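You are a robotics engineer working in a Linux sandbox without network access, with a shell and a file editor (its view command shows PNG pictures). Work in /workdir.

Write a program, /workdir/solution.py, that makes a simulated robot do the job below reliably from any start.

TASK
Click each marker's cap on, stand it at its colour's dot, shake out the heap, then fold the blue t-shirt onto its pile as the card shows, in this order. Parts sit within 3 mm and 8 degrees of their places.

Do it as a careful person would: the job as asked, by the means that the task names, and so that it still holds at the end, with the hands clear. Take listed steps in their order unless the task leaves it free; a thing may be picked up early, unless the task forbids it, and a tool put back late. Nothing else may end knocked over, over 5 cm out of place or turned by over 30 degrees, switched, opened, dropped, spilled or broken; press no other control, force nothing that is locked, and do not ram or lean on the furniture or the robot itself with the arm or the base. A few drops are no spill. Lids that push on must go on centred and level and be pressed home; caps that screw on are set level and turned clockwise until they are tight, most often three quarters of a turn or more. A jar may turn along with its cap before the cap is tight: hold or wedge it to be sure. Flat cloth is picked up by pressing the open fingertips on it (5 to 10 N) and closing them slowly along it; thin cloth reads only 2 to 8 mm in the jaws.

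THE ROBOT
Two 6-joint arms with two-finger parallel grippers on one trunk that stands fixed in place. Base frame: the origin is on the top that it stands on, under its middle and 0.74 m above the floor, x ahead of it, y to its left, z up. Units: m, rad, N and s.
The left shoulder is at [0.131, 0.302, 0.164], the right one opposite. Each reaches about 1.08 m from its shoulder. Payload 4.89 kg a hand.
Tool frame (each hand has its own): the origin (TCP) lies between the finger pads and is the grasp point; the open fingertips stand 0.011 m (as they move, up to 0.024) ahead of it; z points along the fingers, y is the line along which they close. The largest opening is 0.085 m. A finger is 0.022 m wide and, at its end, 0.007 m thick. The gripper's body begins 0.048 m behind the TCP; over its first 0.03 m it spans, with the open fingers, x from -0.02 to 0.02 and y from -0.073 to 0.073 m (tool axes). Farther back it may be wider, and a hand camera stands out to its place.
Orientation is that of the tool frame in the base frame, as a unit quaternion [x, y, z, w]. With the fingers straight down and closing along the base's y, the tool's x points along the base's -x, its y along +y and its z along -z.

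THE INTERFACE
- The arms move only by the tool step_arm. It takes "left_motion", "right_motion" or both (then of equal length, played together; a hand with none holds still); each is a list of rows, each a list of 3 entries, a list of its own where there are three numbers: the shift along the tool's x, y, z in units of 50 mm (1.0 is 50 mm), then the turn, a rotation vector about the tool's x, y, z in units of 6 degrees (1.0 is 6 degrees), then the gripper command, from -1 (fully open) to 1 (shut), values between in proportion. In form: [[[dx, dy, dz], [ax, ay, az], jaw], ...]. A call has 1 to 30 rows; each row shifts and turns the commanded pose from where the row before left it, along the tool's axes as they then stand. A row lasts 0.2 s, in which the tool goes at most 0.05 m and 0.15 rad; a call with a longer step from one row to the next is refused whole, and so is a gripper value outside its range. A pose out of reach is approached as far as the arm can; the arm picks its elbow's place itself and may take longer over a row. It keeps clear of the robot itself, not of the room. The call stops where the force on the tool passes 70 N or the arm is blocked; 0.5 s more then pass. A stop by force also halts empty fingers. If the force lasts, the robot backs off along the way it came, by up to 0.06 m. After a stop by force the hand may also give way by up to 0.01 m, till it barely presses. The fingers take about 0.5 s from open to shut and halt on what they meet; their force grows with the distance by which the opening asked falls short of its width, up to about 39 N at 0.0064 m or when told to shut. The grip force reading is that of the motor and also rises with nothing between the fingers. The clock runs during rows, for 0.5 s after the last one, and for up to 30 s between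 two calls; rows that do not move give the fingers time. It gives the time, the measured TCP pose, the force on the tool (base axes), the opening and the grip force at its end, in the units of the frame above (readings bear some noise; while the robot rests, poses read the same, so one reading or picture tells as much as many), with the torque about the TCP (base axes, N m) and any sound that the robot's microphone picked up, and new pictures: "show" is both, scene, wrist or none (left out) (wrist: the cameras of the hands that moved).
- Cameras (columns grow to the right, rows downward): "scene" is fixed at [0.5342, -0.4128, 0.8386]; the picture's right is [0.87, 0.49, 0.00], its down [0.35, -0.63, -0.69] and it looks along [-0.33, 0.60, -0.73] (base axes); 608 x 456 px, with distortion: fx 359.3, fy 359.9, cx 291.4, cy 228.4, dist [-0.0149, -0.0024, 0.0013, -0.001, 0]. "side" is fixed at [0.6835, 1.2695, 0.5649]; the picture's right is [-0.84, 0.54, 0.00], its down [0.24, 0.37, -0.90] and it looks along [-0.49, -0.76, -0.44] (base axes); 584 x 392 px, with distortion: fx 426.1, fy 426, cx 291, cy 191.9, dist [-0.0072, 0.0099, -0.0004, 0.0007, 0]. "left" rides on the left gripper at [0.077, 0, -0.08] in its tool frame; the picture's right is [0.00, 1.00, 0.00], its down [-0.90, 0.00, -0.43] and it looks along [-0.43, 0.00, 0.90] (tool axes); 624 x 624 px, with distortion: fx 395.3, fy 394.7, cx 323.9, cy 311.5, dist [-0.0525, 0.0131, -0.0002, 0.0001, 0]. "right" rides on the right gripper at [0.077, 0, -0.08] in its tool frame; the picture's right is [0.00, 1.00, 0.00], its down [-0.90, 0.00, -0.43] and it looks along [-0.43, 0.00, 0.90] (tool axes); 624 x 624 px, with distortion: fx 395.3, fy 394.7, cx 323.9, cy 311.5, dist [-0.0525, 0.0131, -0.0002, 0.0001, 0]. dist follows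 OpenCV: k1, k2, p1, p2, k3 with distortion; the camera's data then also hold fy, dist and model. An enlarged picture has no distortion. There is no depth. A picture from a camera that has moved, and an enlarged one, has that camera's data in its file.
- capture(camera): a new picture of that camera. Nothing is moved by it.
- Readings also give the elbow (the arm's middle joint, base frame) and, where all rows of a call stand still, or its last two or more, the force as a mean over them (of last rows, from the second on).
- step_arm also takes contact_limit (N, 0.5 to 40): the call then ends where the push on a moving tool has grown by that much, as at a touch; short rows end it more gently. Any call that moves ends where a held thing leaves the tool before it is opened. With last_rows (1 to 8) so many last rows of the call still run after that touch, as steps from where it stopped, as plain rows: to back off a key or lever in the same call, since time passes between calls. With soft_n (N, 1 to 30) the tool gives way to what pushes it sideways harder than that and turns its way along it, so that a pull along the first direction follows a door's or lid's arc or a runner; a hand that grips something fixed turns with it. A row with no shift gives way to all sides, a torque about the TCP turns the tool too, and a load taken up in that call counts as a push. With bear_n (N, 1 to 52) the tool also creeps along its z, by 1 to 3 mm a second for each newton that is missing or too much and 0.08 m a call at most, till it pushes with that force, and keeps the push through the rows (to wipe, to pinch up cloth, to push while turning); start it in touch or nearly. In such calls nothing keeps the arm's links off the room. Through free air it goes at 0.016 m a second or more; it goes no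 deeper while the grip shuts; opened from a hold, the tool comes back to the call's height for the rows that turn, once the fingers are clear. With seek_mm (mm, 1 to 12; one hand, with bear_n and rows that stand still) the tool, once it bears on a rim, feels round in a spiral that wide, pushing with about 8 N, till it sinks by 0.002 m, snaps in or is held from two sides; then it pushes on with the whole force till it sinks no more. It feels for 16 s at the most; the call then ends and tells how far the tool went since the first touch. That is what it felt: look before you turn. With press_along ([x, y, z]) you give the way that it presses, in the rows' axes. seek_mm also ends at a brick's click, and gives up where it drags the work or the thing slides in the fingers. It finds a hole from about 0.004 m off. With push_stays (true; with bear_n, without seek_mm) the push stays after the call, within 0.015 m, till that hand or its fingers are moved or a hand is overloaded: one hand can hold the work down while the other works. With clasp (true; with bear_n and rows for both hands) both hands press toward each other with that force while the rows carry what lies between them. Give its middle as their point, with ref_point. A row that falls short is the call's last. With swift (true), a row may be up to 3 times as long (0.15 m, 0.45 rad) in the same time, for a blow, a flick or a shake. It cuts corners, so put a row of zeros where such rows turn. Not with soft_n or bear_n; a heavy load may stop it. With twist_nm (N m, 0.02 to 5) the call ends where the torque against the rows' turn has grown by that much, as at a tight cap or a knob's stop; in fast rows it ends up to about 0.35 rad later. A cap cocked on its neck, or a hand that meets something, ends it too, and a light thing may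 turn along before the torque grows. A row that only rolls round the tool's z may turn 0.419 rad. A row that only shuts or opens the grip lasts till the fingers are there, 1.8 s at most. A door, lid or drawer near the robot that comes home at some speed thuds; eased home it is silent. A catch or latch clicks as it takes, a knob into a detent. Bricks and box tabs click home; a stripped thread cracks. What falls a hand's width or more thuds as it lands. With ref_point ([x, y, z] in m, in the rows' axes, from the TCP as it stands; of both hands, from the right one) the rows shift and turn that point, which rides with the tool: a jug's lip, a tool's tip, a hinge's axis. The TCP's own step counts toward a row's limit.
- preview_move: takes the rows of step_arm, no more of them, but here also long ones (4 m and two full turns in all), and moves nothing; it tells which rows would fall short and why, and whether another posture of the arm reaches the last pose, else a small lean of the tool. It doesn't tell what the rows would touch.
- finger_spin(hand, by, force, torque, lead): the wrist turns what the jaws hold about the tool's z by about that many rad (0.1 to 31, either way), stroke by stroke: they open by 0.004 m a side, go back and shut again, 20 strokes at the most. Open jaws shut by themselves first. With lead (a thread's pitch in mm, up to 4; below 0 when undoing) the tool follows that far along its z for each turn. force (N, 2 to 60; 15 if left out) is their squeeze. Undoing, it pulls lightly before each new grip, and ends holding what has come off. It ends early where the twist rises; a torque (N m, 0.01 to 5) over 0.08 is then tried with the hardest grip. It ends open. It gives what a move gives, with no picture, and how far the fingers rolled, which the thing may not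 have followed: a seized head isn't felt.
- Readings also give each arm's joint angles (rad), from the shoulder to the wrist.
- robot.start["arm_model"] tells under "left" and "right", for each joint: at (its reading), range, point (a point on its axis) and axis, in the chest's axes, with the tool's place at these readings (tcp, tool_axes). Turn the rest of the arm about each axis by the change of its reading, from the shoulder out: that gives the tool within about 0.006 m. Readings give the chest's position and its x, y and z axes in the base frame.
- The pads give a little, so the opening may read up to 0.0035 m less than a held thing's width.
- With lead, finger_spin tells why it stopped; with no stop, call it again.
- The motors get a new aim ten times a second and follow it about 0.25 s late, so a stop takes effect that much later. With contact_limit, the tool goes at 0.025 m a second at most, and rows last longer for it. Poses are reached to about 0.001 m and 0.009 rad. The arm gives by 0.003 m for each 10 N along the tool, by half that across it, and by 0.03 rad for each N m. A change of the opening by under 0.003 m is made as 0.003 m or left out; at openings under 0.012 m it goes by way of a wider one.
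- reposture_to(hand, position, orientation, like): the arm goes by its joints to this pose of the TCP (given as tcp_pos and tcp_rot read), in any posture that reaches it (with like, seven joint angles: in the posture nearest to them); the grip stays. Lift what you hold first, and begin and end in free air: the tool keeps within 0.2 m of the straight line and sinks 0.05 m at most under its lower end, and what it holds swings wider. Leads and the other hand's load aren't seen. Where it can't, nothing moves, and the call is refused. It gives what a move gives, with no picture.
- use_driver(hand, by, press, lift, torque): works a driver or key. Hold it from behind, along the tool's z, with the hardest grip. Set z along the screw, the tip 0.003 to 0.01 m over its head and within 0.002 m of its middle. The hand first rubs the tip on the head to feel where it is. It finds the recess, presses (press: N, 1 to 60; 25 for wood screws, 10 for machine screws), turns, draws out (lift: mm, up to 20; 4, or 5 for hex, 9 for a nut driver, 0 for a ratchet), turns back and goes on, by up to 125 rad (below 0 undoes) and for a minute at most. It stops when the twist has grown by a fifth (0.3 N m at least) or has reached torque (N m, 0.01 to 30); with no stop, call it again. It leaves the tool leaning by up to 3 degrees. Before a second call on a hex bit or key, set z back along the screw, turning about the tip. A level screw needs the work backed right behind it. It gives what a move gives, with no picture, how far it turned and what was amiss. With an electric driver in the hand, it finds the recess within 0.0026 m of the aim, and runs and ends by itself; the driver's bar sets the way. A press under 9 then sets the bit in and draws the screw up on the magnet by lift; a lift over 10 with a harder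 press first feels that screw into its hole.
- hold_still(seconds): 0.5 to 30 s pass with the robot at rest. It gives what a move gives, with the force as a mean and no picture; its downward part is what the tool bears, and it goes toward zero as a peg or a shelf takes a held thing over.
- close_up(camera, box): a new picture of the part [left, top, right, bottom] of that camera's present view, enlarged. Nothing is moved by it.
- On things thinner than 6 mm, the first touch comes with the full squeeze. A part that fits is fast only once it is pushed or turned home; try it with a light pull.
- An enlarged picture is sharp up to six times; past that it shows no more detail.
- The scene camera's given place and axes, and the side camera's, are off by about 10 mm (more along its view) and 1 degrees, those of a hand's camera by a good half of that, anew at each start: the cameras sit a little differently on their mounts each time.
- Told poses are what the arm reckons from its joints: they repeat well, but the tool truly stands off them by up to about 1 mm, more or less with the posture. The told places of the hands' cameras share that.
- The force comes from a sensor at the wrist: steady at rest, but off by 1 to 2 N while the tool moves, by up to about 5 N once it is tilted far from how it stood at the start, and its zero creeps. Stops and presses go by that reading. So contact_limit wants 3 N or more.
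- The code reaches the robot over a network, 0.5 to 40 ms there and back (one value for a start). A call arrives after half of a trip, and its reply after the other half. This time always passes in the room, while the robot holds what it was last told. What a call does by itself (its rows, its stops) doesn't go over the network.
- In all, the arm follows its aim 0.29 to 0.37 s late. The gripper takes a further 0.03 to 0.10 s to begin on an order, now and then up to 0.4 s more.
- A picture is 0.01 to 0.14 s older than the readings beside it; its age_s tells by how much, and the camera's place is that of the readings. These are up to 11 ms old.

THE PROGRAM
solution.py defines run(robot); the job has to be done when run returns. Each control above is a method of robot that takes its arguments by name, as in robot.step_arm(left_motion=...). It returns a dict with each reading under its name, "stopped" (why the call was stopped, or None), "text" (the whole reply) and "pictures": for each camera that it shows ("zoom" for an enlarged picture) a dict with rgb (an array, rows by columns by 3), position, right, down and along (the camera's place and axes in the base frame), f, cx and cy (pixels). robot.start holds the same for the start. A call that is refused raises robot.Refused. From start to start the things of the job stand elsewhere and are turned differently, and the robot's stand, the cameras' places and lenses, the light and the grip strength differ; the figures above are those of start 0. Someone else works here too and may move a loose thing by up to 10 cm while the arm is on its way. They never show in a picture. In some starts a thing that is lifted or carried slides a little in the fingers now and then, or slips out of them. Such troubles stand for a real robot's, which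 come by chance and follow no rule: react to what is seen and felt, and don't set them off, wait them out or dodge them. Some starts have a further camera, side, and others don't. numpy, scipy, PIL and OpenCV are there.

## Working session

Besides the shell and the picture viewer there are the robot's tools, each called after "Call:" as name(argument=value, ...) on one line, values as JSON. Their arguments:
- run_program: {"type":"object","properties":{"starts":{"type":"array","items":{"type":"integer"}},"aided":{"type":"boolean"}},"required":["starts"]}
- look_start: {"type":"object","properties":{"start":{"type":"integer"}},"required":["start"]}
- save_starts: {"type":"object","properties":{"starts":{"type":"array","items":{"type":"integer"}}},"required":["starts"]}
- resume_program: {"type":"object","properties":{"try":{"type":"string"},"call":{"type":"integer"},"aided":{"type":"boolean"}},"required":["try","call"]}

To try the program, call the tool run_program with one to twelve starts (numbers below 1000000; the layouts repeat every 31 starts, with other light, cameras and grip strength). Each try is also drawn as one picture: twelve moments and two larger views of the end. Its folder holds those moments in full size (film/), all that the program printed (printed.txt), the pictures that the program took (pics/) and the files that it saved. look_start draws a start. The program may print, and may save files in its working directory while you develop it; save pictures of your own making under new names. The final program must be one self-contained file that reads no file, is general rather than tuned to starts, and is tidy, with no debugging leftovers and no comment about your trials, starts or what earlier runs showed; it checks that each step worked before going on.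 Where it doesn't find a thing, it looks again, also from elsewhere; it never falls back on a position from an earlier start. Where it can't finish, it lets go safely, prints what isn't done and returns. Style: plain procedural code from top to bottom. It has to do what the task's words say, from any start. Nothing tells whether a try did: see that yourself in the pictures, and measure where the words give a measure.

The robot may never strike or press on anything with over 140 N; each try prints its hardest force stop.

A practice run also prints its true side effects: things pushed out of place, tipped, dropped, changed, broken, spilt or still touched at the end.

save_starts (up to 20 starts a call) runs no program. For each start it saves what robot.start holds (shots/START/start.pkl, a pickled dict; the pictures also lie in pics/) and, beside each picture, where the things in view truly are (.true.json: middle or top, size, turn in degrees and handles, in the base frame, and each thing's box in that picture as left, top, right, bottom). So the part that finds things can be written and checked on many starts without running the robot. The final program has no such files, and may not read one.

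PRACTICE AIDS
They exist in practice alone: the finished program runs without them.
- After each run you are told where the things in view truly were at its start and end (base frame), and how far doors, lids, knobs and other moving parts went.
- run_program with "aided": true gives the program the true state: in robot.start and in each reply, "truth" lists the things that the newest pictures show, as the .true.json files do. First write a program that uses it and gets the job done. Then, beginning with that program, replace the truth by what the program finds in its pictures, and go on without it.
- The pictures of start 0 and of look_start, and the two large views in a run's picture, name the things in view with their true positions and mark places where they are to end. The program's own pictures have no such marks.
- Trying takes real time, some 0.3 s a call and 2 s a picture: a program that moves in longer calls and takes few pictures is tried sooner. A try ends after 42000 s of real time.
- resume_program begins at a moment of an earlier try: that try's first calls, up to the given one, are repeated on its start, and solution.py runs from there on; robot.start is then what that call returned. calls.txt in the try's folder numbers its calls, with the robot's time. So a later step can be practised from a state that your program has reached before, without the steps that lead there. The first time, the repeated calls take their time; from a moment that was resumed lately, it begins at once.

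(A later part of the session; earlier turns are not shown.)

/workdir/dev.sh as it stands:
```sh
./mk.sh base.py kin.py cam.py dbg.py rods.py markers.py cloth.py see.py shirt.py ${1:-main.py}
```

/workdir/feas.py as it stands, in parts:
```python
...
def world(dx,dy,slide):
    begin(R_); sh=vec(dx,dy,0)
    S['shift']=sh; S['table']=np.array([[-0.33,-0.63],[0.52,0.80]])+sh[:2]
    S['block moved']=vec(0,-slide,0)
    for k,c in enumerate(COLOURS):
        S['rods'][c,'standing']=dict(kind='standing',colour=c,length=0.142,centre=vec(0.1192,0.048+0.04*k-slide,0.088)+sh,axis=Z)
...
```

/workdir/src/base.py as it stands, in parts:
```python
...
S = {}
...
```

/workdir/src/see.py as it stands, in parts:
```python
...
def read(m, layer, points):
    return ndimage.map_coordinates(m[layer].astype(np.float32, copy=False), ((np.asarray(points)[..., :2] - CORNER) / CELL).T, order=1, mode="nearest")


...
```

```bash
cd /workdir && cat src/base.py src/kin.py
```

```text
import itertools
import math
import numpy as np
import cv2
from scipy import ndimage
from scipy.optimize import least_squares
from scipy.spatial.transform import Rotation as Rot

HANDS = ("left", "right")
X, Y, Z = np.eye(3)
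DEG = math.pi / 180
OTHER = {"left": "right", "right": "left"}
OPEN = 0.085
ARM_BASE = np.array([0.06, -0.42, 0.164])
CAMERA = np.array([0.077, 0.0, -0.08])
COLOURS = ("red", "yellow", "green", "purple")
BLOCK_TOP = 0.049
S = {}


class Stuck(Exception):
    pass


def attempt(step, *facts):
    """Does a step that may fail, and tells whether it went through."""
    try:
        step(*facts)
    except Stuck as trouble:
        print(f"Setback: {trouble}.")
        failed(trouble)  #D
        return False
    return True


def unit(v):
    v = np.asarray(v, float)
    return v / max(np.linalg.norm(v), 1e-12)


def vec(x, y, z):
    return np.array([x, y, z], float)


def at(p, z):
    return vec(p[0], p[1], z)


def flat(angle):
    return vec(math.cos(angle), math.sin(angle), 0)


def spin(axis, angle):
    return cv2.Rodrigues(unit(axis) * angle)[0]


def frame(z, y):
    z = unit(z)
    y = np.asarray(y, float)
    y = unit(y - z * (y @ z))
    return np.column_stack([np.cross(y, z), y, z])


def tool(heading=0.0, tilt=0.0):
    """Fingers leaning from straight down toward the heading (degrees); the camera rides on the heading's side."""
    return spin(Z, heading * DEG) @ spin(Y, -tilt * DEG) @ frame(-Z, -Y)


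def begin(robot):
    S.update(robot=robot, last=robot.start, heard="", rods={}, held={}, failures=0, dice=np.random.default_rng(0), shift=np.zeros(3), jaw={h: -1.0 for h in HANDS}, mount={h: np.zeros(6) for h in HANDS},
             table=np.array([[-0.28, -0.53], [0.52, 0.95]]))
    S["block moved"], S["pile moved"] = np.zeros((2, 3))


def call(name, **kw):
    try:
        reply = getattr(S["robot"], name)(**kw)
    except S["robot"].Refused as refusal:
        raise Stuck(f"a call was refused: {refusal}")
    if "left_tcp_pos" in reply:
        S["last"], S["heard"] = reply, reply.get("heard") or S["heard"]
    return reply


def pose(hand):
    r = S["last"]
    return np.array(r[hand + "_tcp_pos"], float), Rot.from_quat(r[hand + "_tcp_rot"]).as_matrix()


def opening(hand):
    return S["last"][hand + "_gripper_width"]


def force(hand):
    return np.array(S["last"][hand + "_contact_force"], float)


def jaw_of(width):
    return float(np.clip(1 - 2 * width / OPEN, -1, 1))


def tip_ahead(width):
    return float(np.interp(width, [0, 0.02, 0.04, 0.06, OPEN], [0.0235, 0.024, 0.022, 0.018, 0.010]))


def line(a, b, n):
    (p, R), (q, Q) = a[:2], b[:2]
    w = Rot.from_matrix(R.T @ Q).as_rotvec()
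    return [(p + (q - p) * k / n, R @ Rot.from_rotvec(w * k / n).as_matrix(), *b[2:]) for k in range(1, n + 1)]


def rows_between(a, b, step, turn):
    return int(max(1, math.ceil(np.linalg.norm(b[0] - a[0]) / step), math.ceil(Rot.from_matrix(a[1].T @ b[1]).magnitude() / turn)))


def play(paths, **kw):
    count = max(len(p) for p in paths.values())
    rows = {}
    for hand, path in paths.items():
        path = list(path) + [path[-1]] * (count - len(path))
        p, R = pose(hand)
        rows[hand] = []
        for q, Q, *width in path:
            if width:
                S["jaw"][hand] = jaw_of(width[0])
            rows[hand].append([(R.T @ (q - p) / 0.05).tolist(), (Rot.from_matrix(R.T @ Q).as_rotvec() / (6 * DEG)).tolist(), S["jaw"][hand]])
            p, R = q, Q
    for i in range(0, count, 30):
        reply = call("step_arm", **{h + "_motion": r[i:i + 30] for h, r in rows.items()}, **kw)
        if reply["stopped"] and "contact_limit" in kw:
            return reply
        if reply["stopped"]:
            raise Stuck("a move was stopped: " + reply["stopped"])
    if "out of reach" in reply["text"] and any(np.linalg.norm(pose(h)[0] - path[-1][0]) > 0.012 for h, path in paths.items()):
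        raise Stuck("an arm fell short of its goal")
    return reply


def through(stops, step=0.048, turn=0.145):
    """Rows for both hands through a list of stops; each stop maps hands to (place, axes[, opening])."""
    hands = [h for h in HANDS if any(h in s for s in stops)]
    now = {h: pose(h) for h in hands}
    paths = {h: [] for h in hands}
    for stop in stops:
        goal = {h: (np.array(stop[h][0], float), *stop[h][1:]) if h in stop else now[h][:2] for h in hands}
        n = max(rows_between(now[h], goal[h], stop.get("step", step), turn) for h in hands)
        for h in hands:
            paths[h] += line(now[h], goal[h], max(n, stop.get("rows", 1)))
        now = goal
    return paths


def go(*stops, step=0.048, turn=0.145, **kw):
    goal = {h: kw.pop(h) for h in HANDS if h in kw}
    return play(through(list(stops) or [goal], step, turn), **kw)


FIXED = np.array([[[0.085, -0.217, 0], [0.485, 0.213, 0.009]], [[0.083, -0.217, 0], [0.487, -0.206, 0.021]], [[0.083, 0.202, 0], [0.487, 0.213, 0.021]],
                  [[0.093, 0.023, 0], [0.161, 0.193, BLOCK_TOP]], [[0.22, -0.032, 0], [0.475, 0.19, 0.052]]])
# For each part of an arm, from the shoulder to the fingers: its count of spheres, their radius, and the radius that the robot itself keeps clear.
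LINKS = np.array([(3, 0.074, 0.093), (8, 0.06, 0.072), (2, 0.064, 0.089), (10, 0.048, 0.05), (4, 0.046, 0.053), (2, 0.046, 0.053), (6, 0.044, 0.043),
                  (2, 0.028, 0.022), (2, 0.018, 0.018), (1, 0.012, 0.03)])
ARM_RADII, GUARD_RADII = np.repeat(LINKS[:, 1:], LINKS[:, 0].astype(int), axis=0).T
OWN_GUARDS = GUARD_RADII[:, None] + GUARD_RADII
GUARDS = OWN_GUARDS + 0.005
GUARDS[:29, [34, -1]] += 0.028
GUARDS = np.maximum(GUARDS, GUARDS.T)
OWN_GUARDS[26] += 0.009


def dot(a, b):
    return (a * b).sum(-1, keepdims=True)


def arm(hand, p, R):
    """The arm's posture for tool poses: its last joint's angle, its margin to the joint limits, and the middles of spheres that cover it."""
    mirror = vec(1, 1 if hand == "right" else -1, 1)
    x, y, z, p = R[..., 0] * mirror, R[..., 1] * mirror, R[..., 2] * mirror, p * mirror
    wrist = p - 0.242 * z
    to_x, to_y = dot(wrist - ARM_BASE, X), dot(wrist - ARM_BASE, Y)
    swing = np.arctan2(to_y, to_x) - np.arcsin(np.minimum(1.0, 0.134 / np.hypot(to_x, to_y)))
    out, side = np.cos(swing) * X + np.sin(swing) * Y, np.cos(swing) * Y - np.sin(swing) * X
    link = np.cross(z, side)
    link = link / np.sqrt(dot(link, link) + 1e-12)
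    knuckle = wrist - 0.1 * link
    far, high = dot(knuckle - ARM_BASE, out), dot(knuckle - ARM_BASE, Z)
    bend = np.arccos(np.clip((far ** 2 + high ** 2 - 0.425 ** 2 - 0.392 ** 2) / (2 * 0.425 * 0.392), -1, 1))
    lift = np.arctan2(far, high) - np.arctan2(0.392 * np.sin(bend), 0.425 + 0.392 * np.cos(bend))
    pitch = lift + bend + np.arctan2(dot(link, Z), dot(link, out))
    roll = np.arctan2(dot(x, np.cross(link, z)), -dot(x, link))
    margins = [bend - 0.3, 2.8 - bend, lift + 1.6, pitch + 1.1, 4.7 - pitch, np.arccos(np.minimum(np.abs(dot(z, side)), 1)) - 0.3, 3.0 - np.abs(roll),
               swing + 2.85, np.hypot(to_x, to_y) - 0.15]
    upper = np.sin(lift) * out + np.cos(lift) * Z
    elbow = ARM_BASE + 0.425 * upper
    links = [(ARM_BASE + 0.065 * side, ARM_BASE + 0.143 * side), (ARM_BASE - 0.035 * upper + 0.149 * side, elbow + 0.01 * upper + 0.1 * side),
             (elbow - 0.01 * upper + 0.08 * side, elbow - 0.028 * upper + 0.16 * side), (elbow + 0.005 * side, knuckle - 0.13 * side), (knuckle - 0.135 * side, knuckle - 0.01 * side),
             (knuckle + 0.025 * link, knuckle + 0.068 * link), (wrist - 0.025 * z, wrist + 0.16 * z), (p + 0.04 * x - 0.10 * z, p + 0.08 * x - 0.095 * z),
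             (p - 0.055 * y - 0.052 * z, p + 0.055 * y - 0.052 * z), (p, p)]
    middles = np.concatenate([np.linspace(a, b, int(n), axis=-2) for (a, b), n in zip(links, LINKS[:, 0])], axis=-2) * mirror
    return roll[..., 0] * mirror[1], np.min(margins, axis=0)[..., 0], middles


def hand_balls(p, R, width):
    """Spheres that cover the fingers, the gripper's body and its camera."""
    tip, half = tip_ahead(width), width / 2
    finger = [(x * (0.011 - r), half + r, tip - back, r) for back, r in [(0.0036, 0.0036), (0.011, 0.004), (0.02, 0.006), (0.032, 0.008)] for x in (-1, 0, 1)]
    finger += [(0, half + 0.016, tip - 0.05, 0.014), (0, 0.04 + 0.3 * half, -0.055, 0.02), (0, 0.02, -0.07, 0.022)]
    balls = np.array(finger + [(x, -y, z, r) for x, y, z, r in finger] + [(0, 0, -0.11, 0.044), (0, 0, -0.16, 0.044), (0.08, 0, -0.09, 0.028), (0.05, 0, -0.10, 0.025)])
    return p[..., None, :] + balls[:, :3] @ np.swapaxes(R, -1, -2), balls[:, 3]


def boxes():
    placed = FIXED + S["shift"]
    placed[3] += S["block moved"]
    placed[4] += S["pile moved"]
    return placed


def clutter(centres, radii, but=(), tall=False):
    """How far these spheres keep from the table and from what is on it, or only from the tall things."""
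    x, y, z = np.moveaxis(centres, -1, 0)
    outside = np.maximum(boxes()[:, 0] - centres[..., None, :], centres[..., None, :] - boxes()[:, 1])
    far = [(np.linalg.norm(np.maximum(outside, 0), axis=-1) + np.minimum(outside.max(-1), 0)).min(-1)]
    if not tall:
        far += [z + 0.04 * (y > S["table"][1, 1] + radii), np.hypot(x, y) - np.where(z < 0.14, 0.056, 0.03), np.hypot(x - ARM_BASE[0], np.abs(y) + ARM_BASE[1]) - 0.08]
    for key, rod in S["rods"].items():
        if key not in but and (rod["kind"] == "standing" or not tall):
            reach = rod["length"] / 2 - 0.005
            along = np.clip(dot(centres - rod["centre"], rod["axis"]), -reach, reach + 0.03 * (rod["kind"] == "marker"))
            far.append(np.linalg.norm(centres - rod["centre"] - along * rod["axis"], axis=-1) - 0.01)
    return (np.min(far, axis=0) - radii).min(-1)


def apart(c, d, guards=GUARDS):
    """The gap between two sets of spheres; by default, those of the two arms."""
    squares = dot(c, c) + np.swapaxes(dot(d, d), -1, -2) - 2 * c @ np.swapaxes(d, -1, -2)
    return (np.sqrt(np.maximum(squares, 0)) - guards).min((-1, -2))


def gaps(margin, c):
    """How far an arm keeps from its limits, the walls, the table, the things on it, itself and the robot's fixed parts."""
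    (x, y, z), r, (low, high) = np.moveaxis(c[..., :-1, :], -1, 0), ARM_RADII[:-1], S["table"]
    bases = np.hypot(np.hypot(x - ARM_BASE[0], np.abs(y) + ARM_BASE[1]), np.maximum(z - 0.18, 0)) - r - 0.072 - 0.039 * (np.arange(len(r)) == 34)
    around = np.min([x - low[0], y - low[1], z + 0.04 * (y > high[1] + r), np.hypot(x, y) - np.where(z - r / 2 < 0.12, 0.055, 0.028)], axis=0) - r
    itself = apart(c[..., 26:, :], c[..., :11, :], OWN_GUARDS[26:, :11])
    return np.min([margin / 2, around.min(-1), bases[..., 20:].min(-1), clutter(c[..., :-1, :], r, tall=True), itself], axis=0)


def room(hand, p, R, other=None):
    _, margin, c = arm(hand, p, R)
    return np.minimum(gaps(margin, c), apart(c, arm(OTHER[hand], *(other or pose(OTHER[hand]))[:2])[2]))


def stacked(poses):
    return np.array([q[0] for q in poses]), np.array([q[1] for q in poses])


def sweep(hand, a, b, n):
    """n poses from a to b on a straight line; the tool rolls the way round that its last joint allows."""
    (p, R), (q, Q) = a[:2], b[:2]
    first, last = arm(hand, p, R)[0], arm(hand, q, Q)[0]
    lean = np.cross(R[:, 2], Q[:, 2])
    angle = math.atan2(np.linalg.norm(lean), R[:, 2] @ Q[:, 2])
    parts = np.arange(1, n + 1) / n
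    poses = [(p + (q - p) * t, spin(lean, angle * t) @ R) for t in parts]
    rolls = first + (last - first) * parts - arm(hand, *stacked(poses))[0]
    return [(place, axes @ spin(Z, roll), *b[2:]) for (place, axes), roll in zip(poses, rolls)]


def route(hand, now, stops):
    """Rows from a pose through the stops, short enough for the tool's speed."""
    path = []
    for stop in stops:
        n = rows_between(now, stop, 0.048, 0.14)
        while True:
            leg = sweep(hand, now, stop, n)
            if all(rows_between(a, b, 0.049, 0.148) == 1 for a, b in zip([now] + leg, leg)) or n > 90:
                break
            n += max(1, n // 4)
        path, now = path + leg, stop
    return path


def leeway(hand, poses, other):
    """For each pose, the room that the arm has and how far the hand, with a rod that it holds, keeps from the things on the table."""
    p, R = stacked(poses)
    free = np.minimum(room(hand, p, R, other), clutter(*hand_balls(p, R, max(opening(hand), *poses[-1][2:], 0))))
    if hand in S["held"]:
        free = np.minimum(free, clutter(p[:, None] + np.linspace(*ends(S["held"][hand]), 8) @ np.swapaxes(R, 1, 2), 0.012))
    return free


def free_way(hand, start, goal, other, high):
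    """Rows through free air between two poses: straight if there is room, else by ever wider detours. None if there is no way."""
    enough = min(0.015, max(leeway(hand, [start, goal], other).min(), 0) - 0.003)
    best, dice, (halfway, axes) = (enough - 0.008, None), np.random.default_rng(0), sweep(hand, start, goal[:2], 2)[0]
    for wide in [0, *np.linspace(0.04, 0.45, 150)]:
        level, back = high + dice.uniform(0, wide / 2), dice.choice([0, min(wide, 0.1)])
        first, last = ([(at(p - back * R[:, 2], level), R, *width)] * bool(p[2] < level - 0.002) for p, R, *width in (start[:2], goal))
        place = halfway + wide * unit(dice.normal(size=3))
        middle = [(at(place, max(place[2], level)), spin(dice.normal(size=3), dice.uniform(0, 1.5 * wide)) @ axes)] * bool(wide)
        if wide and leeway(hand, middle, other)[0] < enough:
            continue
        path = route(hand, start, first + middle + last + [goal])
        best = max(best, (leeway(hand, path, other).min(), path), key=lambda b: b[0])
        if best[0] >= enough:
            break
    return best[1]


def travel(hand, p, R, *width, high=0.0):
    path = free_way(hand, pose(hand), (np.array(p, float), R, *width), pose(OTHER[hand]), high)
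    if path is None:
        raise Stuck(f"the {hand} arm finds no free way")
    return play({hand: path})


def rest():
    return vec(0.42, -0.06, 0.28) + S["shift"], tool(130, 10)


def approach(goals):
    """The hands through free air to their poses: together if there is room, else one after the other."""
    paths = {h: route(h, pose(h), [g]) for h, g in goals.items()}
    if len(paths) == 2:
        count = max(len(p) for p in paths.values())
        paths = {h: p + p[-1:] * (count - len(p)) for h, p in paths.items()}
        if min(leeway(h, paths[h], stacked(paths[OTHER[h]])).min() for h in HANDS) > 0.01:
            return play(paths)
    moves = sorted(goals.items(), key=lambda move: -min(room(move[0], *move[1][:2]), 0.03))
    for order in [moves, moves[::-1], [("right", rest())] + sorted(moves, key=lambda move: move[0])][:len(moves) * 2 - 1]:
        now, paths = {h: pose(h) for h in HANDS}, []
        for hand, goal in order:
            paths.append(room(hand, *goal[:2], now[OTHER[hand]]) > 0 and free_way(hand, now[hand], goal, now[OTHER[hand]], 0.08))
            now[hand] = goal
            if not paths[-1]:
                break
        else:
            return [play({hand: path}) for (hand, _), path in zip(order, paths)]
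    raise Stuck("the arms find no free way")
```

```bash
cd /workdir && cat src/markers.py
```

```text
DOTS = vec(0.1475, 0.108, BLOCK_TOP)
PARK = {"left": (vec(0.34, 0.72, 0.32), tool(180, 0)), "right": (vec(0.50, -0.30, 0.30), tool(180, 0))}
ASIDE = (vec(-0.1, 0.9, 0.3), tool(250, 0), OPEN)
SLOPES = [tool(heading, tilt)[:, 2] for tilt in (0, 15, 30, 45, 57) for heading in range(0, 360, 20 if tilt else 360)]


def lookout(hand, target, distance, headings, other=None, tilts=(8, 18, 28, 40, 55, 70)):
    """The steepest pose with room from which the hand's camera sees the target."""
    for tilt, heading in itertools.product(tilts, headings):
        p, R = aim(target, tool(heading, tilt), distance)
        if room(hand, p, R, other) > 0.015:
            return p, R, OPEN
    raise Stuck("there is no room to look")


def add_view(views, target, distance, heading, tilt):
    """Adds the right hand's view of the target from about this heading and tilt."""
    travel("right", *lookout("right", target, distance, heading + np.array([0, -20, 20, -40]), None, (tilt, tilt + 15)), high=0.12)
    views.append(snap("right"))


def park(hand):
    travel(hand, *PARK[hand], high=0.12)


def step_aside(hand):
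    places = {"left": (vec(0.36, 0.58, 0.09), tool(150, 0)), "right": (vec(0.40, -0.30, 0.09) + S["shift"], tool(180, 35))}
    travel(hand, *places[hand], high=0.085)


def grip(hand, width):
    go({hand: (*pose(hand), width)})


def place_room(middle):
    """Sets where the board and the table are, from the middle of the dots."""
    S["shift"] = at(middle - DOTS, 0)
    S["table"] = np.array([[-0.33, -0.63], [0.52, 0.80]]) + S["shift"][:2]


def set_up_cameras():
    """Finds the marker block and measures, from its dots, how both hand cameras sit."""
    park("left")
    for place in [(0.42, -0.03, 0.40), (0.36, 0.10, 0.34), (0.40, -0.12, 0.34)]:
        travel("right", vec(*place), tool(180, 24))
        views = [snap("right")]
        dots = find_dots(views[0])
        if len(dots) == len(COLOURS):
            break
    else:
        raise Stuck("the marker block's dots aren't found")
    middle = on_level(views[0], list(dots.values()), BLOCK_TOP).mean(0)
    place_room(middle)
    for hand, turn, start in (("right", 1, 180), ("left", -1, 155)):
        for heading, tilt, distance, across in [(0, 12, 0.30, 0), (0, 45, 0.22, 0), (-55, 30, 0.21, 0.15), (5, 28, 0.24, -0.3)]:
            p, R = aim(middle, tool(start + turn * heading, tilt), distance, across, 0.1)
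            if room(hand, p, R) > 0.005:
                travel(hand, p, R)
                views.append(snap(hand))
        park(hand)
    if fit_mounts(views) > 1.5:
        raise Stuck("the views of the dots don't agree")
    place_room(dots_middle())


def dots_middle():
    return np.mean(list(S["dots"].values()), axis=0)


def along_block():
    ordered = sorted(S["dots"].values(), key=lambda p: p[1])
    return unit(at(ordered[-1] - ordered[0], 0))


def hole_of(colour):
    return at(S["dots"][colour] + 0.0283 * np.cross(Z, along_block()), BLOCK_TOP)


def find_block():
    """Measures anew where the dots are, from two near views that agree."""
    target, found = dots_middle(), []
    for heading, tilt, distance in [(180, 12, 0.30), (180, 45, 0.22), (150, 30, 0.22), (180, 30, 0.38), (200, 35, 0.24), (170, 25, 0.24)]:
        views = []
        dots = find_dots(views[0]) if attempt(add_view, views, target, distance, heading, tilt) else {}
        if len(dots) == len(COLOURS):
            found.append(on_level(views[0], [dots[c] for c in COLOURS], BLOCK_TOP))
            target = found[-1].mean(0)
        if len(found) > 1 and np.abs(found[-1] - found[-2]).max() < 0.003:
            print("block", (np.mean(found[-2:], axis=0) - list(S["dots"].values()))[[0, 3], :2].ravel() * 1000, np.abs(found[-1] - found[-2]).max())  #D
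            S["dots"] = dict(zip(COLOURS, np.mean(found[-2:], axis=0)))
            S["block moved"] = at(dots_middle() - DOTS - S["shift"], 0)
            return carry_standing()
    raise Stuck("the marker block's dots aren't found")


def slide_block(moved):
    """Slides the block by its near end till it stands so far from where it was at first."""
    for _ in range(3):
        if np.linalg.norm(moved - S["block moved"]) < 0.006:
            return
        along = along_block()
        R = tool(math.atan2(along[1], along[0]) / DEG + 180, -35)
        p = dots_middle() - 0.072 * along + 0.0205 * np.cross(Z, along) - 0.024 * Z - 0.008 * R[:, 2]
        travel("right", p - 0.06 * R[:, 2], R, OPEN, high=0.10)
        if not go(right=(p, R), step=0.01, contact_limit=5)["stopped"]:
            grip("right", 0.064)
            go(right=(p + moved - S["block moved"], R), step=0.005, contact_limit=12)
            say("slid")  #D
            grip("right", OPEN)
        go(right=(pose("right")[0] - 0.07 * R[:, 2], R))
        S["dots"] = {c: spot + at(pose("right")[0] + 0.07 * R[:, 2] - p, 0) for c, spot in S["dots"].items()}
        carry_standing()
        find_block()
    raise Stuck("the marker block doesn't slide")


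def standing_rod(colour):
    return {"colour": colour, "kind": "standing", "length": LENGTHS["capped"], "centre": at(hole_of(colour), 0.088), "axis": Z}


def carry_standing():
    S["rods"].update({(colour, kind): standing_rod(colour) for colour, kind in S["rods"] if kind == "standing"})


def clear_the_shoulder():
    """Slides the block away if the left shoulder would sweep through markers that stand in it."""
    x, y, _ = max(map(hole_of, COLOURS), key=lambda p: p[1]) - ARM_BASE * [1, -1, 1]
    slide_block(S["block moved"] - max(0, y + math.sqrt(max(0.252 ** 2 - x ** 2, 0))) * vec(-0.1, 1, 0))


def known(colour):
    kinds = {kind for c, kind in S["rods"] if c == colour}
    return bool(kinds & {"capped", "standing"}) or kinds == {"cap", "marker"}


def survey():
    """Looks over the board, then farther and from more sides, till every marker and cap is found."""
    ways = [(0.33, -0.10, 0.36, 180, 22), (0.15, -0.12, 0.33, 180, 10), (0.30, -0.12, 0.30, 215, 38), (0.15, -0.12, 0.30, 140, 35),
            (0.05, -0.04, 0.30, 140, 12), (0.05, -0.04, 0.34, 200, 30), (0.05, -0.17, 0.30, 190, 30), (0.05, -0.02, 0.30, 100, 25),
            (0.30, -0.28, 0.35, 200, 15), (0.30, -0.28, 0.35, 150, 40), (0.35, 0.15, 0.35, 140, 15), (0.35, 0.15, 0.35, 190, 40),
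            (0.20, 0.08, 0.33, 90, 8), (0.12, 0.18, 0.38, 130, 20), (-0.12, -0.12, 0.42, 170, 35), (-0.12, 0.0, 0.42, 130, 30)]
    views, standing = [], {key: rod for key, rod in S["rods"].items() if rod["kind"] == "standing"}
    park("left")
    for k, (x, y, *way) in enumerate(ways):
        attempt(add_view, views, vec(x, y, 0.02) + S["shift"], *(way + S["dice"].normal(size=3) * [0.01, 6, 3]))
        if k >= 3 and k % 2:
            S["rods"] = standing | find_rods(views, [c for c in COLOURS if (c, "standing") not in standing])
            if all(map(known, COLOURS)):
                break
    keep("survey", views)  #D
    print("survey", len(views), *[f"\n   {key} {r['centre']} {r['axis']} {r.get('miss', 0):.4f} {r.get('level')}" for key, r in S["rods"].items()])  #D


def hover_over(p, R):
    return p - 0.045 * R[..., 2] + 0.03 * Z, R


def grasps(rod, hand, spots, slopes, slant=0.85, lengthwise=False):
    """Ways to take the rod at these spots along it, with the fingers along each slope, the best first: (place, axes, opening)."""
    found, size = [], rod["length"] if lengthwise else 0.0185
    for z, spot, side in itertools.product([z for z in slopes if abs(z @ rod["axis"]) < slant], spots, (1, -1)):
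        across = unit(np.cross(z, rod["axis"]))
        R = frame(z - (z @ rod["axis"]) * rod["axis"], side * rod["axis"]) if lengthwise else frame(z, side * across)
        point, sine = rod["centre"] + spot * (across if lengthwise else rod["axis"]), abs(R[:, 2] @ rod["axis"])
        p = point - 0.017 * R[:, 2]
        free = room(hand, *stacked([(p, R), (p + 0.015 * Z, R), hover_over(p, R)])).min()
        for depth, gap in itertools.product((0.0078, 0.0068, 0.004, 0.002)[:2 + 2 * lengthwise] if free > 0.006 else (), (0.008, 0.003)):
            p = point - (tip_ahead(size) - 0.0036 - (depth - 0.0036 - 0.0074 * sine) / math.sqrt(1 - sine ** 2)) * R[:, 2]
            if min(clutter(*hand_balls(p, R, w), but=[(rod["colour"], rod["kind"])]) for w in (size, size + 2 * gap)) > 0.001:
                merit = min(free, 0.03) / 3 + depth + 0.7 * gap - 0.008 * R[2, 2] - (0.3 + 0.4 * lengthwise) * abs(spot - spots[0])
                found.append((merit + 0.002 * S["failures"] * S["dice"].random(), p, R, size + 2 * gap))
                break
    return [way[1:] for way in sorted(found, key=lambda way: -way[0])]


def in_tool(rod, p, R):
    """The rod as it sits between the fingers of a tool at this pose."""
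    return dict(rod, centre=R.T @ (rod["centre"] - p) * [1, 0, 1], axis=R.T @ rod["axis"])


def holding(held, centre, axis, roll=0.0):
    """The tool pose that gives the held rod this middle and axis, with the fingers rolled by so much from their steepest."""
    mine = frame(held["axis"], Z if abs(held["axis"][2]) < 0.99 else X)
    R = spin(axis, roll * DEG) @ frame(axis, -Z if abs(axis[2]) < 0.99 else X) @ mine.T
    return centre - R @ held["centre"], R


def check_hold(*hands):
    if any(opening(hand) < 0.01 for hand in hands):
        raise Stuck("a cap or marker isn't in the fingers")


def pick(hand, rod, p, R, width):
    """Looks at the rod once more from just above, takes it and lifts it."""
    travel(hand, *hover_over(p, R), max(width, 0.04), high=0.10)
    views = [snap(hand)]
    seen = refit(views[0], rod) or (rod if "miss" in rod and S["failures"] % 2 else None)
    if seen is None:
        keep("lost", views)  #D
        raise Stuck("a cap or marker is no longer where it was")
    turn = spin(Z, math.atan2(np.cross(rod["axis"], seen["axis"])[2], rod["axis"] @ seen["axis"]))
    p, R = seen["centre"] + turn @ (p - rod["centre"]), turn @ R
    print("pick", hand, rod["colour"], rod["kind"], "moved", seen["centre"] - rod["centre"], "z", R[:, 2], "x", R[:, 0], width, S["last"]["time"])  #D
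    go({hand: (p - 0.03 * R[:, 2], R, width), "rows": 3})
    if go({hand: (p, R), "step": 0.005}, contact_limit=5)["stopped"] and np.linalg.norm(pose(hand)[0] - p) > 0.003:
        go({hand: hover_over(p, R)})
        raise Stuck("the fingers met something on their way down")
    grip(hand, 0.0)
    p, R = pose(hand)
    S["held"][hand] = in_tool(seen, p, R) | {"from": seen["centre"]}
    del S["rods"][rod["colour"], rod["kind"]]
    go({hand: (p + 0.015 * Z, R), "step": 0.008}, {hand: hover_over(p, R)})
    say("lifted")  #D
    check_hold(hand)


def lay_down(hand):
    """Puts the held rod down flat where there is room: a marker in the row of markers, a cap between that and the robot."""
    held, best = S["held"][hand], (-np.inf,)
    if held["kind"] == "cap":
        spots = itertools.product((0.15, 0.19, 0.23), (-0.16, -0.13, -0.10, -0.07), range(0, 360, 45))
    else:
        spots = itertools.product(np.arange(0.23, 0.46, 0.0275), [held["length"] / 2 - 0.19], [90])
    for x, y, angle in spots:
        rod = {key: held[key] for key in ("colour", "kind", "length")} | {"centre": vec(x, y, 0.0192) + S["shift"], "axis": flat(angle * DEG), "level": True}
        p, R = holding(held, rod["centre"], rod["axis"])
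        centres = np.linspace(ends(rod)[0], ends(rod)[1] + 0.03 * rod["axis"] * (rod["kind"] == "marker"), 8)
        if min(clutter(centres + 0.004 * Z, np.full(8, 0.0095)), clutter(*hand_balls(p + 0.003 * Z, R, opening(hand) + 0.012))) > 0:
            wide = min([np.linalg.norm(r["centre"] - centres, axis=1).min() for r in S["rods"].values()] + [0.055])
            free = min(room(hand, p, R), room(hand, at(hover_over(p, R)[0], 0.11), R))
            merit = wide + min(free, 0.03) + min(np.linalg.norm((rod["centre"] - ARM_BASE)[:2]), 0.31) / 2 - 0.05 * abs(x + S["shift"][0] - held["from"][0])
            if free > 0.008:
                best = max(best, (merit + 0.005 * S["failures"] * S["dice"].random(), p, R, rod), key=lambda b: b[0])
    if len(best) == 1:
        raise Stuck("there is no room to put a thing down")
    _, p, R, rod = best
    travel(hand, p + 0.025 * Z, R, high=0.085)
    go({hand: (p - 0.002 * Z, R), "step": 0.004}, contact_limit=3)
    print("laid", rod["centre"], rod["axis"], pose(hand)[0] - p)  #D
    grip(hand, opening(hand) + 0.014)
    del S["held"][hand]
    S["rods"][rod["colour"], rod["kind"]] = dict(rod, centre=at(rod["centre"], 0.018))
    go({hand: (pose(hand)[0] - 0.03 * R[:, 2], R)}, {hand: (at(hover_over(p, R)[0], 0.11), R)})
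    step_aside(hand)


def shifts_of(rod):
    """The shifts along and across the rod that nothing blocks, each with the space that it would gain."""
    but, along, body = [(rod["colour"], rod["kind"])], unit(at(rod["axis"], 0)), np.linspace(*ends(rod), 8)
    for shift in np.outer([0.07, -0.07], along).tolist() + np.outer([0.018, -0.018], np.cross(Z, along)).tolist():
        places = np.linspace(body, body + shift, 8)
        beside, above = clutter(places + 0.002 * Z, 0.004, but), clutter(places[:, :, None] + 0.02 * Z, 0, but).mean(1)
        if beside.min() > min(beside[0], 0) - 0.001 and places[-1, :, 0].max() < max(body[:, 0].max(), S["table"][1, 0] - 0.05):
            yield np.array(shift), above[-1] - above[0]


def make_room(rod):
    """Presses on a rod that the fingers can't get around, or on one that lies against it, and draws it to where there is more space."""
    best, body = (-np.inf,), np.linspace(*ends(rod), 12)
    near = {key: r for key, r in S["rods"].items() if r["kind"] != "standing" and apart(np.linspace(*ends(r), 12), body, 0.033) < 0}
    for key, shift, gain in [(key, *found) for key in near for found in shifts_of(near[key])]:
        for heading, tilt in itertools.product(range(0, 360, 15), range(-50, 51, 10)):
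            R, axis = tool(heading, tilt), near[key]["axis"]
            p = fingers_at(near[key]["centre"] - 0.11 * (shift @ axis) * axis + RADIUS * Z, R)
            poses = stacked([hover_over(p, R), (p, R), (p + shift / 2, R), (p + shift, R), hover_over(p + shift, R)])
            free = min(room("right", *poses).min(), clutter(*hand_balls(*poses, 0.0), but=list(near)).min() + 0.008, 0.025)
            merit = free + 2 * gain + 0.1 * np.linalg.norm(shift) - 0.0001 * abs(tilt) * max(abs(R[:, 1] @ axis), 1 - abs(unit(shift) @ axis))
            if free > 0.008:
                best = max(best, (merit + 0.003 * S["dice"].random(), key, p, R, shift), key=lambda b: b[0])
    if len(best) == 1:
        raise Stuck(f"the {rod['colour']} {rod['kind']} can't be reached")
    _, key, p, R, shift = best
    print("drag", key, best[0], R[:, 2], R[:, 1], shift)  #D
    S["drag"] = key, shift  #D
    travel("right", *hover_over(p, R), 0.0, high=0.10)
    go(right=(p + 0.012 * Z, R))
    go(right=(p + 0.001 * Z, R), step=0.004)
    del S["rods"][key]
    go({"right": pose("right"), "rows": 3}, {"right": (pose("right")[0] + shift, R), "step": 0.004}, bear_n=4)
    say("dragged")  #D
    go({"right": (pose("right")[0] + 0.008 * Z, R), "step": 0.003}, {"right": hover_over(*pose("right"))})


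def move_into_the_open(rod):
    """Puts a rod that lies awkwardly where it is easier to take."""
    for hand, lengthwise in itertools.product(("right", "left"), (False, True)):
        if not lengthwise:
            ways = grasps(rod, hand, (0, 0.007, -0.007, 0.014, -0.014), SLOPES)
        elif rod["kind"] == "cap" and rod["axis"][2] == 0:
            slopes = [spin(rod["axis"], tilt * DEG) @ -Z for tilt in range(-50, 51, 5)]
            ways = grasps(rod, hand, np.array([0, 5, -5, 8, -8, 11, -11, 13, -13]) / 1000, slopes, lengthwise=True)
        if ways:
            pick(hand, rod, *ways[0])
            return lay_down(hand)
    make_room(rod)


def meeting(cap, marker):
    """How the left hand brings the marker and the right one the cap together: the room that they have, the marker's way and the two poses."""
    joint, best = vec(0.34, -0.11, 0.085) + S["shift"], (-np.inf,)
    for heading, mine, theirs in itertools.product(range(150, 391, 30), (-45, -25, 0, 25, 45), (-45, -25, 0, 25, 45)):
        way = flat(heading * DEG)
        a, b = holding(marker, joint - 0.05 * way, way, mine), holding(cap, joint + 0.021 * way, -way, theirs)
        free = min(room("left", *a, b), room("right", *b, a), 0.04) - 0.0001 * (abs(mine) + abs(theirs))
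        if free > best[0]:
            (c, r), (d, s) = hand_balls(*a, 0.03), hand_balls(*b, 0.04)
            free = min(free, apart(c, d, r[:, None] + s), 3 * clutter(c, r), 3 * clutter(d, s), 2 * room("left", *a),
                       *(room("right", b[0] + back, b[1], a) for back in (0.06 * way, -0.04 * b[1][:, 2])))
            best = max(best, (free, way, a, b), key=lambda m: m[0])
    print("meeting", best[0], best[1], best[2][1][:, 2], best[3][1][:, 2])  #D
    if best[0] < 0.002:
        raise Stuck("the hands have no room to meet")
    return best[1:]


def mouth_side(cap):
    """1 if the held cap's axis points to its mouth, else -1: the end that faces the camera is either a plain disc or a ring."""
    v, (p, R) = snap("right"), pose("right")
    centre, axis = p + R @ cap["centre"], R @ cap["axis"]
    side = 1 if axis @ (v["place"] - centre) > 0 else -1
    keep("mouth", [dict(v, centre=centre, axis=side * axis)])  #D
    for beyond in np.linspace(0.017, 0.025, 9):
        end = centre + side * axis * beyond
        disc = sample(v, np.vstack([ring(end, axis, r) for r in (0.002, 0.004, 0.0055, 0.007)]))
        past = sample(v, ring(end + side * axis * 0.003, axis, RADIUS))
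        if tinted(disc, cap["colour"]).mean() > 0.95 and tinted(past, cap["colour"]).mean() < 0.7 and np.log(disc.max(1) + 6).std() < 0.06:
            print("mouth away")  #D
            return -side
    print("mouth near")  #D
    return side


def feel_for_hole(way, push, wide):
    call("step_arm", right_motion=[[[0, 0, 0], [0, 0, 0], 1.0]] * 3, bear_n=push, seek_mm=wide, press_along=(pose("right")[1].T @ way).tolist())


def push_together():
    """Puts the held cap over the held marker's tip and pushes till it clicks. False if the tip meets the cap's closed end."""
    way, a, (p, R) = meeting(S["held"]["right"], S["held"]["left"])

    def short():
        return (pose("right")[0] - p - pose("left")[0] + a[0]) @ way

    travel("left", *a, high=0.085)
    p = p + V.get("off", 0) * unit(np.cross(way, S["dice"].normal(size=3)))  #D
    travel("right", p + 0.048 * way, R, high=0.085)
    S["heard"], before = "", 1
    for limit in (30, 40, 50, 50):
        go(right=(pose("right")[0] - (short() + 0.004) * way, R), step=0.004, contact_limit=4)
        print("short by", round(short(), 4), force("right") @ way)  #D
        for step in np.linspace(0.002, 0.004, 10):
            if "snap" not in S["heard"] and abs(short()) < 0.009 and force("right") @ way < limit:
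                go(right=(pose("right")[0] - step * way, R))
        check_hold(*HANDS)
        print("heard", S["heard"], round(force("right") @ way), round(short(), 4))  #D
        if "snap" in S["heard"]:
            return True
        if abs(short()) > max(before - 0.003, 0.009):
            break
        before = short()
        feel_for_hole(-way, 8, 3)
        print("felt", round(short(), 4), (pose("right")[0] - p - short() * way) * 1000, S["last"]["time"])  #D
    say("no click")  #D
    go({"right": (pose("right")[0] + 0.02 * way, R), "step": 0.006}, {"right": (p + 0.06 * way, R), "step": 0.012})
    step_aside("right")
    return False


def cap_grasps(colour):
    cap = S["rods"][colour, "cap"]
    return grasps(cap, "right", (0, 0.006, -0.006), SLOPES, 0.4) * cap["level"]


def click_cap(colour):
    """Takes the cap in the right hand and the marker in the left, clicks them together and lays the marker back."""
    step_aside("right")
    for_cap, cap, marker = cap_grasps(colour), S["rods"].pop((colour, "cap")), S["rods"][colour, "marker"]
    for_marker = grasps(marker, "left", (-0.018,), SLOPES[:19], 0.3) * marker["level"]
    S["rods"][colour, "cap"] = cap
    for rod, ways in [(cap, for_cap), (marker, for_marker)]:
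        if not ways:
            return move_into_the_open(rod)
    pick("right", cap, *for_cap[0])
    S["held"]["right"]["axis"] *= mouth_side(S["held"]["right"])
    step_aside("right")
    pick("left", marker, *for_marker[0])
    if not push_together():
        S["held"]["right"]["axis"] *= -1
        if not push_together():
            raise Stuck(f"the {colour} cap doesn't click on")
    held = S["held"]["left"]
    S["held"] = {"left": dict(held, kind="capped", length=LENGTHS["capped"], centre=held["centre"] + 0.021 * held["axis"])}
    grip("right", 0.035)
    p, R = pose("right")
    go(right=(p - 0.04 * R[:, 2], R))
    step_aside("right")
    lay_down("left")


def stands(colour):
    """Whether a picture shows the marker, with its cap, upright in its hole."""
    for heading, tilt in [(180, 50), (160, 60), (200, 45)]:
        views = []
        if attempt(add_view, views, at(hole_of(colour), 0.10), 0.26, heading, tilt):
            share = tinted(sample(views[0], hole_of(colour) + np.linspace(0.005, 0.105, 40)[:, None] * Z), colour).mean()
            print("stands", colour, share, *[(t["centre"], t.get("tilt")) for t in views[0].get("truth") or [] if t["name"] in (colour + " marker", "marker block")], hole_of(colour))  #D
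            if share > 0.75:
                return True
    return False


def stand(colour):
    """Takes the capped marker aslant, turns it upright and lowers it into the hole at its dot."""
    travel("left", *ASIDE, high=0.12)
    clear_the_shoulder()
    rod, hole, front, best = S["rods"][colour, "capped"], hole_of(colour), np.cross(along_block(), Z), (0.005,)
    slopes = [unit(-Z - math.tan(tilt * DEG) * rod["axis"]) for tilt in (10, 20, 30)]
    for rank, way in enumerate(grasps(rod, "right", (0.015, 0.0), slopes) * rod["level"]):
        for roll in range(0, 360, 15):
            q, Q = holding(in_tool(rod, *way[:2]), standing_rod(colour)["centre"], Z, roll)
            poses = stacked([(q, Q), (q + 0.06 * Z, Q), (q + 0.07 * Z + 0.13 * front, Q), (q + 0.05 * front, Q)])
            free = min(room("right", *poses).min(), 3 * clutter(*hand_balls(*poses, 0.028)).min(), 0.03)
            best = max(best, (free - 0.02 * (1 + unit(at(Q[:, 2], 0)) @ front) - 0.0003 * rank, way, roll), key=lambda b: b[0])
    if len(best) == 1:
        return move_into_the_open(rod)
    print("stand", colour, best[0], best[2])  #D
    pick("right", rod, *best[1])
    p, R = holding(S["held"]["right"], hole + rod["length"] / 2 * Z, Z, best[2])
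    travel("right", at(pose("right")[0], 0.17), pose("right")[1])
    travel("right", p + 0.04 * Z + 0.13 * front, R)
    v = snap("right")
    keep("carry", [v])  #D
    moves = [np.linalg.norm(on_level(v, pixel, BLOCK_TOP) - S["dots"][c]) for c, pixel in find_dots(v).items()]
    print("dots", np.array(moves))  #D
    if moves and np.median(moves) > 0.0045 + 0.001 * S["failures"]:
        raise Stuck("the marker block has been moved")
    go({"right": (p + 0.025 * Z, R)}, {"right": (p + 0.012 * Z, R), "step": 0.01})
    for limit, wide in [(4, 0), (7, 0), (5, 3), (5, 6)]:
        if wide:
            feel_for_hole(-Z, 5, wide)
        go(right=(at(pose("right")[0], p[2] - 0.045), R), step=0.004, contact_limit=limit)
        check_hold("right")
        print("sunk", p - pose("right")[0], force("right"))  #D
        if pose("right")[0][2] < p[2] - 0.024:
            break
    else:
        go({"right": (at(pose("right")[0], p[2] + 0.04), R), "step": 0.01}, {"right": (p + 0.04 * Z + 0.13 * front, R)})
        raise Stuck(f"the {colour} marker doesn't go into its hole")
    grip("right", 0.028)
    del S["held"]["right"]
    q = pose("right")[0] - 0.04 * unit(at(R[:, 2], 0))
    go({"right": (q, R), "step": 0.015}, {"right": (at(q + 0.05 * front, 0.17), R)})
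    S["rods"][colour, "standing"] = standing_rod(colour)
    if wide:
        find_block()
    if not stands(colour):
        del S["rods"][colour, "standing"]
        raise Stuck(f"the {colour} marker doesn't stand in its hole")


def put_rods_down():
    """Lays down whatever the hands still hold, and looks anew where everything is."""
    for _ in range(4):
        for hand in ("right", "left"):
            if hand not in S["held"] or opening(hand) < 0.01:
                S["held"].pop(hand, None)
                attempt(grip, hand, max(0.035, opening(hand)))
            attempt(step_aside, hand)
        if all([attempt(lay_down, hand) for hand in list(S["held"])]):
            survey()
            return find_block()
    raise Stuck("a cap or marker can't be put down")


def loose_markers():
    return [colour for colour in COLOURS if (colour, "standing") not in S["rods"]]


def place_markers():
    """Caps all markers, then stands them up. A colour with which that fails waits till the others have had their turn."""
    failures = dict.fromkeys(COLOURS, 0)
    for _ in range(60):
        if not loose_markers() or max(failures.values()) > 11 or S["held"]:
            return
        if not all(map(known, COLOURS)):
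            survey()
        failures = {c: count + 3 * (not known(c)) for c, count in failures.items()}
        bare = [c for c in loose_markers() if (c, "capped") not in S["rods"]]
        if bare:
            order = sorted(filter(known, bare), key=lambda c: (not cap_grasps(c), -S["rods"][c, "cap"]["centre"][0]))
        else:
            order = sorted(loose_markers(), key=lambda c: -S["dots"][c][1])
        if order:
            colour = min(order, key=lambda c: failures[c] // 3)
            S["failures"] = failures[colour]
            if not attempt(click_cap if bare else stand, colour):
                attempt(put_rods_down)
            failures[colour] = (failures[colour] + 1) * ((colour, "capped" if bare else "standing") not in S["rods"])
```

```bash
cd /workdir && cat drym.py src/m1.py src/b1.py
```

```text
import sys, os, numpy as np, traceback, time, math
from fake import Fake
np.set_printoptions(precision=3,suppress=True,linewidth=200)
AX={(8,'purple'):(0.03,1,0),(25,'purple'):(-0.844,0.536,0),(21,'purple'):(0.867,-0.499,0),(9,'yellow'):(0,1,0),(5,'purple'):(1,0.1,0),(15,'purple'):(1,0,0),(16,'purple'):(1,-0.1,0),(23,'purple'):(1,0,0),(26,'purple'):(1,0,0)}
def patch(G,f,seed):
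    S=G['S']; T={t['name']:t for t in f.start['truth']}; rng=np.random.default_rng(seed)
    sh=np.round((np.array(T["red marker"]["centre"]) - [0.34, -0.121, 0.017]) / 0.05) * 0.05
    world={}
    for k,c in enumerate(G['COLOURS']):
        world[c,'marker']=dict(colour=c,kind='marker',length=0.1,level=True,miss=0,centre=np.array(T[c+' marker']['centre'])-[0,0.016,0],axis=G['Y'].copy())
        t=T.get(c+' marker cap')
        a=-G['Z'] if t['tilt']==0 else G['unit'](AX[seed%31,c]) if (seed%31,c) in AX else G['flat'](rng.uniform(0,6.28))
        world[c,'cap']=dict(colour=c,kind='cap',length=0.042,miss=0,level=t['tilt'] in (0,90,91),centre=np.array(t['centre']),axis=a)
    def setup():
        S['dots']={c:np.array([0.1475,0.048+0.04*k,0.049])+sh for k,c in enumerate(G['COLOURS'])}
        G['place_room'](G['dots_middle']())
        G['park']('left'); G['park']('right')
    def find(views,colours):
        world.update(S['rods'])
        return {k:r for k,r in world.items() if k[0] in colours and (k[1]=='capped' or (k[0],'capped') not in world)}
    def block(): S['block moved']=G['at'](G['dots_middle']()-[0.1475,0.108,0]-S['shift'],0)
    drag=G['drag_out']
    def drag2(rod):
        drag(rod); p,R=G['pose']('right'); tip=G['tip_of']('right')+0.045*R[:,2]
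        world[rod['colour'],rod['kind']]=dict(rod,centre=G['at'](rod['centre']+0.07*G['unit'](G['at'](tip-rod['centre'],0)),rod['centre'][2]))
    G.update(set_up_cameras=setup,find_rods=find,refit=lambda v,rod: rod,mouth_side=lambda cap: rng.choice([1,-1]),find_block=block,find_dots=lambda v:{},drag_out=drag2)
    G['tinted']=lambda rgb,c: np.ones(len(rgb))
    step=f.step_arm
    f.step_arm=lambda **k: dict(step(**k),heard='snap')
if __name__=='__main__':
  for n in sys.argv[1:]:
    os.environ['START']=n
    G={}
    exec(open('solution.py').read(),G)
    f=Fake(int(n)%31,G); patch(G,f,int(n))
    print('!! start',n); t=time.time()
    try: G['run'](f)
    except Exception as e: print('!!',repr(e),[l.split('line')[1] for l in traceback.format_exc().splitlines() if 'File' in l][1:])
    print('!! time',f.r['time'],round(time.time()-t))


def run(robot):
    global V
    begin(robot)
    V = {"off": 0.0015 * (START in (5, 8, 28, 29))}
    def job():
        set_up_cameras()
        place_markers()
        travel("left", *ASIDE, high=0.12)
        slide_block(np.zeros(3))
        print("RESULT", [c for c in COLOURS if not stands(c)], S["last"]["time"])
    guarded(job)


def run(robot):
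    global V
    begin(robot)
    V = {"stroke": [(0.075, 0.0, 0.028), (0.075, 0.004, 0.044)][ORDER.index(START) % 2 if START in ORDER else 0], "time": 330}
    S["dice"] = np.random.default_rng(START)
    def job():
        quick_setup()
        pretend_slid()
        try:
            fold_shirt()
            print("RESULT ok")
        except Stuck:
            inspect()
    guarded(job)


ORDER = [0, 1, 5, 6, 4, 8, 9, 10, 2, 3, 13, 29]
```

```bash
cd /workdir && python - <<'E'
s=open('drym.py').read()
a=s.index("    drag=G['drag_out']"); b=s.index("    G.update(set_up")
s=s[:a]+'''    if os.environ.get('CASE')=='77':
        world.pop(('yellow','marker')); world.pop(('yellow','cap'))
        world['yellow','capped']=dict(colour='yellow',kind='capped',length=0.142,level=True,miss=0,centre=np.array([0.454,-0.12,0.018])+sh,axis=G['Y'].copy())
        world['purple','marker']['centre']=np.array([0.43,-0.135,0.018])+sh
    if os.environ.get('CASE')=='sandwich':
        for c,x in zip(G['COLOURS'],(0.36,0.38,0.40,0.42)): world[c,'marker']['centre']=np.array([x,-0.137,0.018])+sh
    drag=G['make_room']
    def drag2(rod):
        world.update(S['rods'])
        drag(rod); key,shift=S['drag']
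        world[key]=dict(world[key],centre=world[key]['centre']+shift)
'''+s[b:].replace('drag_out=drag2','make_room=drag2')
open('drym.py','w').write(s)
E
./dev.sh m1.py; (time python drym.py 5 8 15 16 2>&1 | grep -E '^!!|^drag|STUCK|RESULT|CRASH|Error' ) > tmp/d1.txt 2>&1 &
(time python drym.py 23 25 17 21 2>&1 | grep -E '^!!|^drag|STUCK|RESULT|CRASH|Error' ) > tmp/d2.txt 2>&1; wait; cat tmp/d1.txt tmp/d2.txt; grep -h '^drag' runs/071_*/log.txt runs/073_*/log.txt | head -20
```

```text
!! start 5
RESULT [] 316.7
!! time 316.7 11
!! start 8
!! call 173 (19 rows) close {('right', 'gaps'): (-0.053, 12)} {'right': [0.13, 0.13, 0.03]}
!! call 174 (1 rows) close {('right', 'gaps'): (-0.046, 0)} {'right': [0.13, 0.13, 0.03]}
!! call 175 (2 rows) close {('right', 'gaps'): (-0.045, 0)} {'right': [0.13, 0.09, 0.09]}
RESULT [] 346.9
!! time 346.9 10
!! start 15
RESULT [] 347.2
!! time 347.2 14
!! start 16
RESULT [] 324.0
!! time 324.0 11

real	0m46.456s
user	0m46.036s
sys	0m0.076s
!! start 23
!! call 186 (19 rows) close {('right', 'gaps'): (-0.053, 12)} {'right': [0.13, 0.13, 0.03]}
!! call 187 (1 rows) close {('right', 'gaps'): (-0.046, 0)} {'right': [0.13, 0.13, 0.03]}
!! call 188 (2 rows) close {('right', 'gaps'): (-0.045, 0)} {'right': [0.13, 0.09, 0.09]}
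RESULT [] 381.6
!! time 381.6 12
!! start 25
RESULT [] 324.5
!! time 324.5 10
!! start 17
RESULT [] 310.3
!! time 310.3 11
!! start 21
RESULT [] 323.6
!! time 323.6 11

real	0m45.195s
user	0m44.799s
sys	0m0.084s
drag ('purple', 'cap') 0.05219996650460855 [ 0.455 -0.455 -0.766] [0.707 0.707 0.   ] [-0.911 -0.413 -0.   ]
drag ('purple', 'cap') 0.05189767422164344 [ 0.455 -0.455 -0.766] [0.707 0.707 0.   ] [-0.919 -0.395 -0.   ]
drag ('purple', 'capped') 0.05121407726380312 [ 0.174  0.    -0.985] [ 0. -1.  0.] [-0.004 -1.    -0.   ]
drag ('purple', 'cap') 0.0531372800704695 [-0.166 -0.621 -0.766] [ 0.966 -0.259  0.   ] [ 0.853 -0.521 -0.   ]
drag ('purple', 'cap') 0.051322005492659056 [-0.663 -0.383 -0.643] [-0.5    0.866  0.   ] [ 0.874 -0.485 -0.   ]
drag ('purple', 'cap') 0.05151499070197095 [-0.129 -0.483 -0.866] [ 0.966 -0.259  0.   ] [-0.928 -0.372 -0.   ]
drag ('purple', 'cap') 0.05262163724643679 [ 0.455 -0.455 -0.766] [0.707 0.707 0.   ] [-0.922 -0.388 -0.   ]
drag ('purple', 'cap') 0.04770581991684638 [-0.643  0.    -0.766] [0. 1. 0.] [-0.029 -1.    -0.   ]
drag ('purple', 'cap') 0.04809340547078303 [-0.643  0.    -0.766] [0. 1. 0.] [ 0.066 -0.998 -0.   ]
drag ('green', 'cap') 0.03526280397686306 [-0.74   0.198 -0.643] [0.259 0.966 0.   ] [-0.943  0.334  0.   ]
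```

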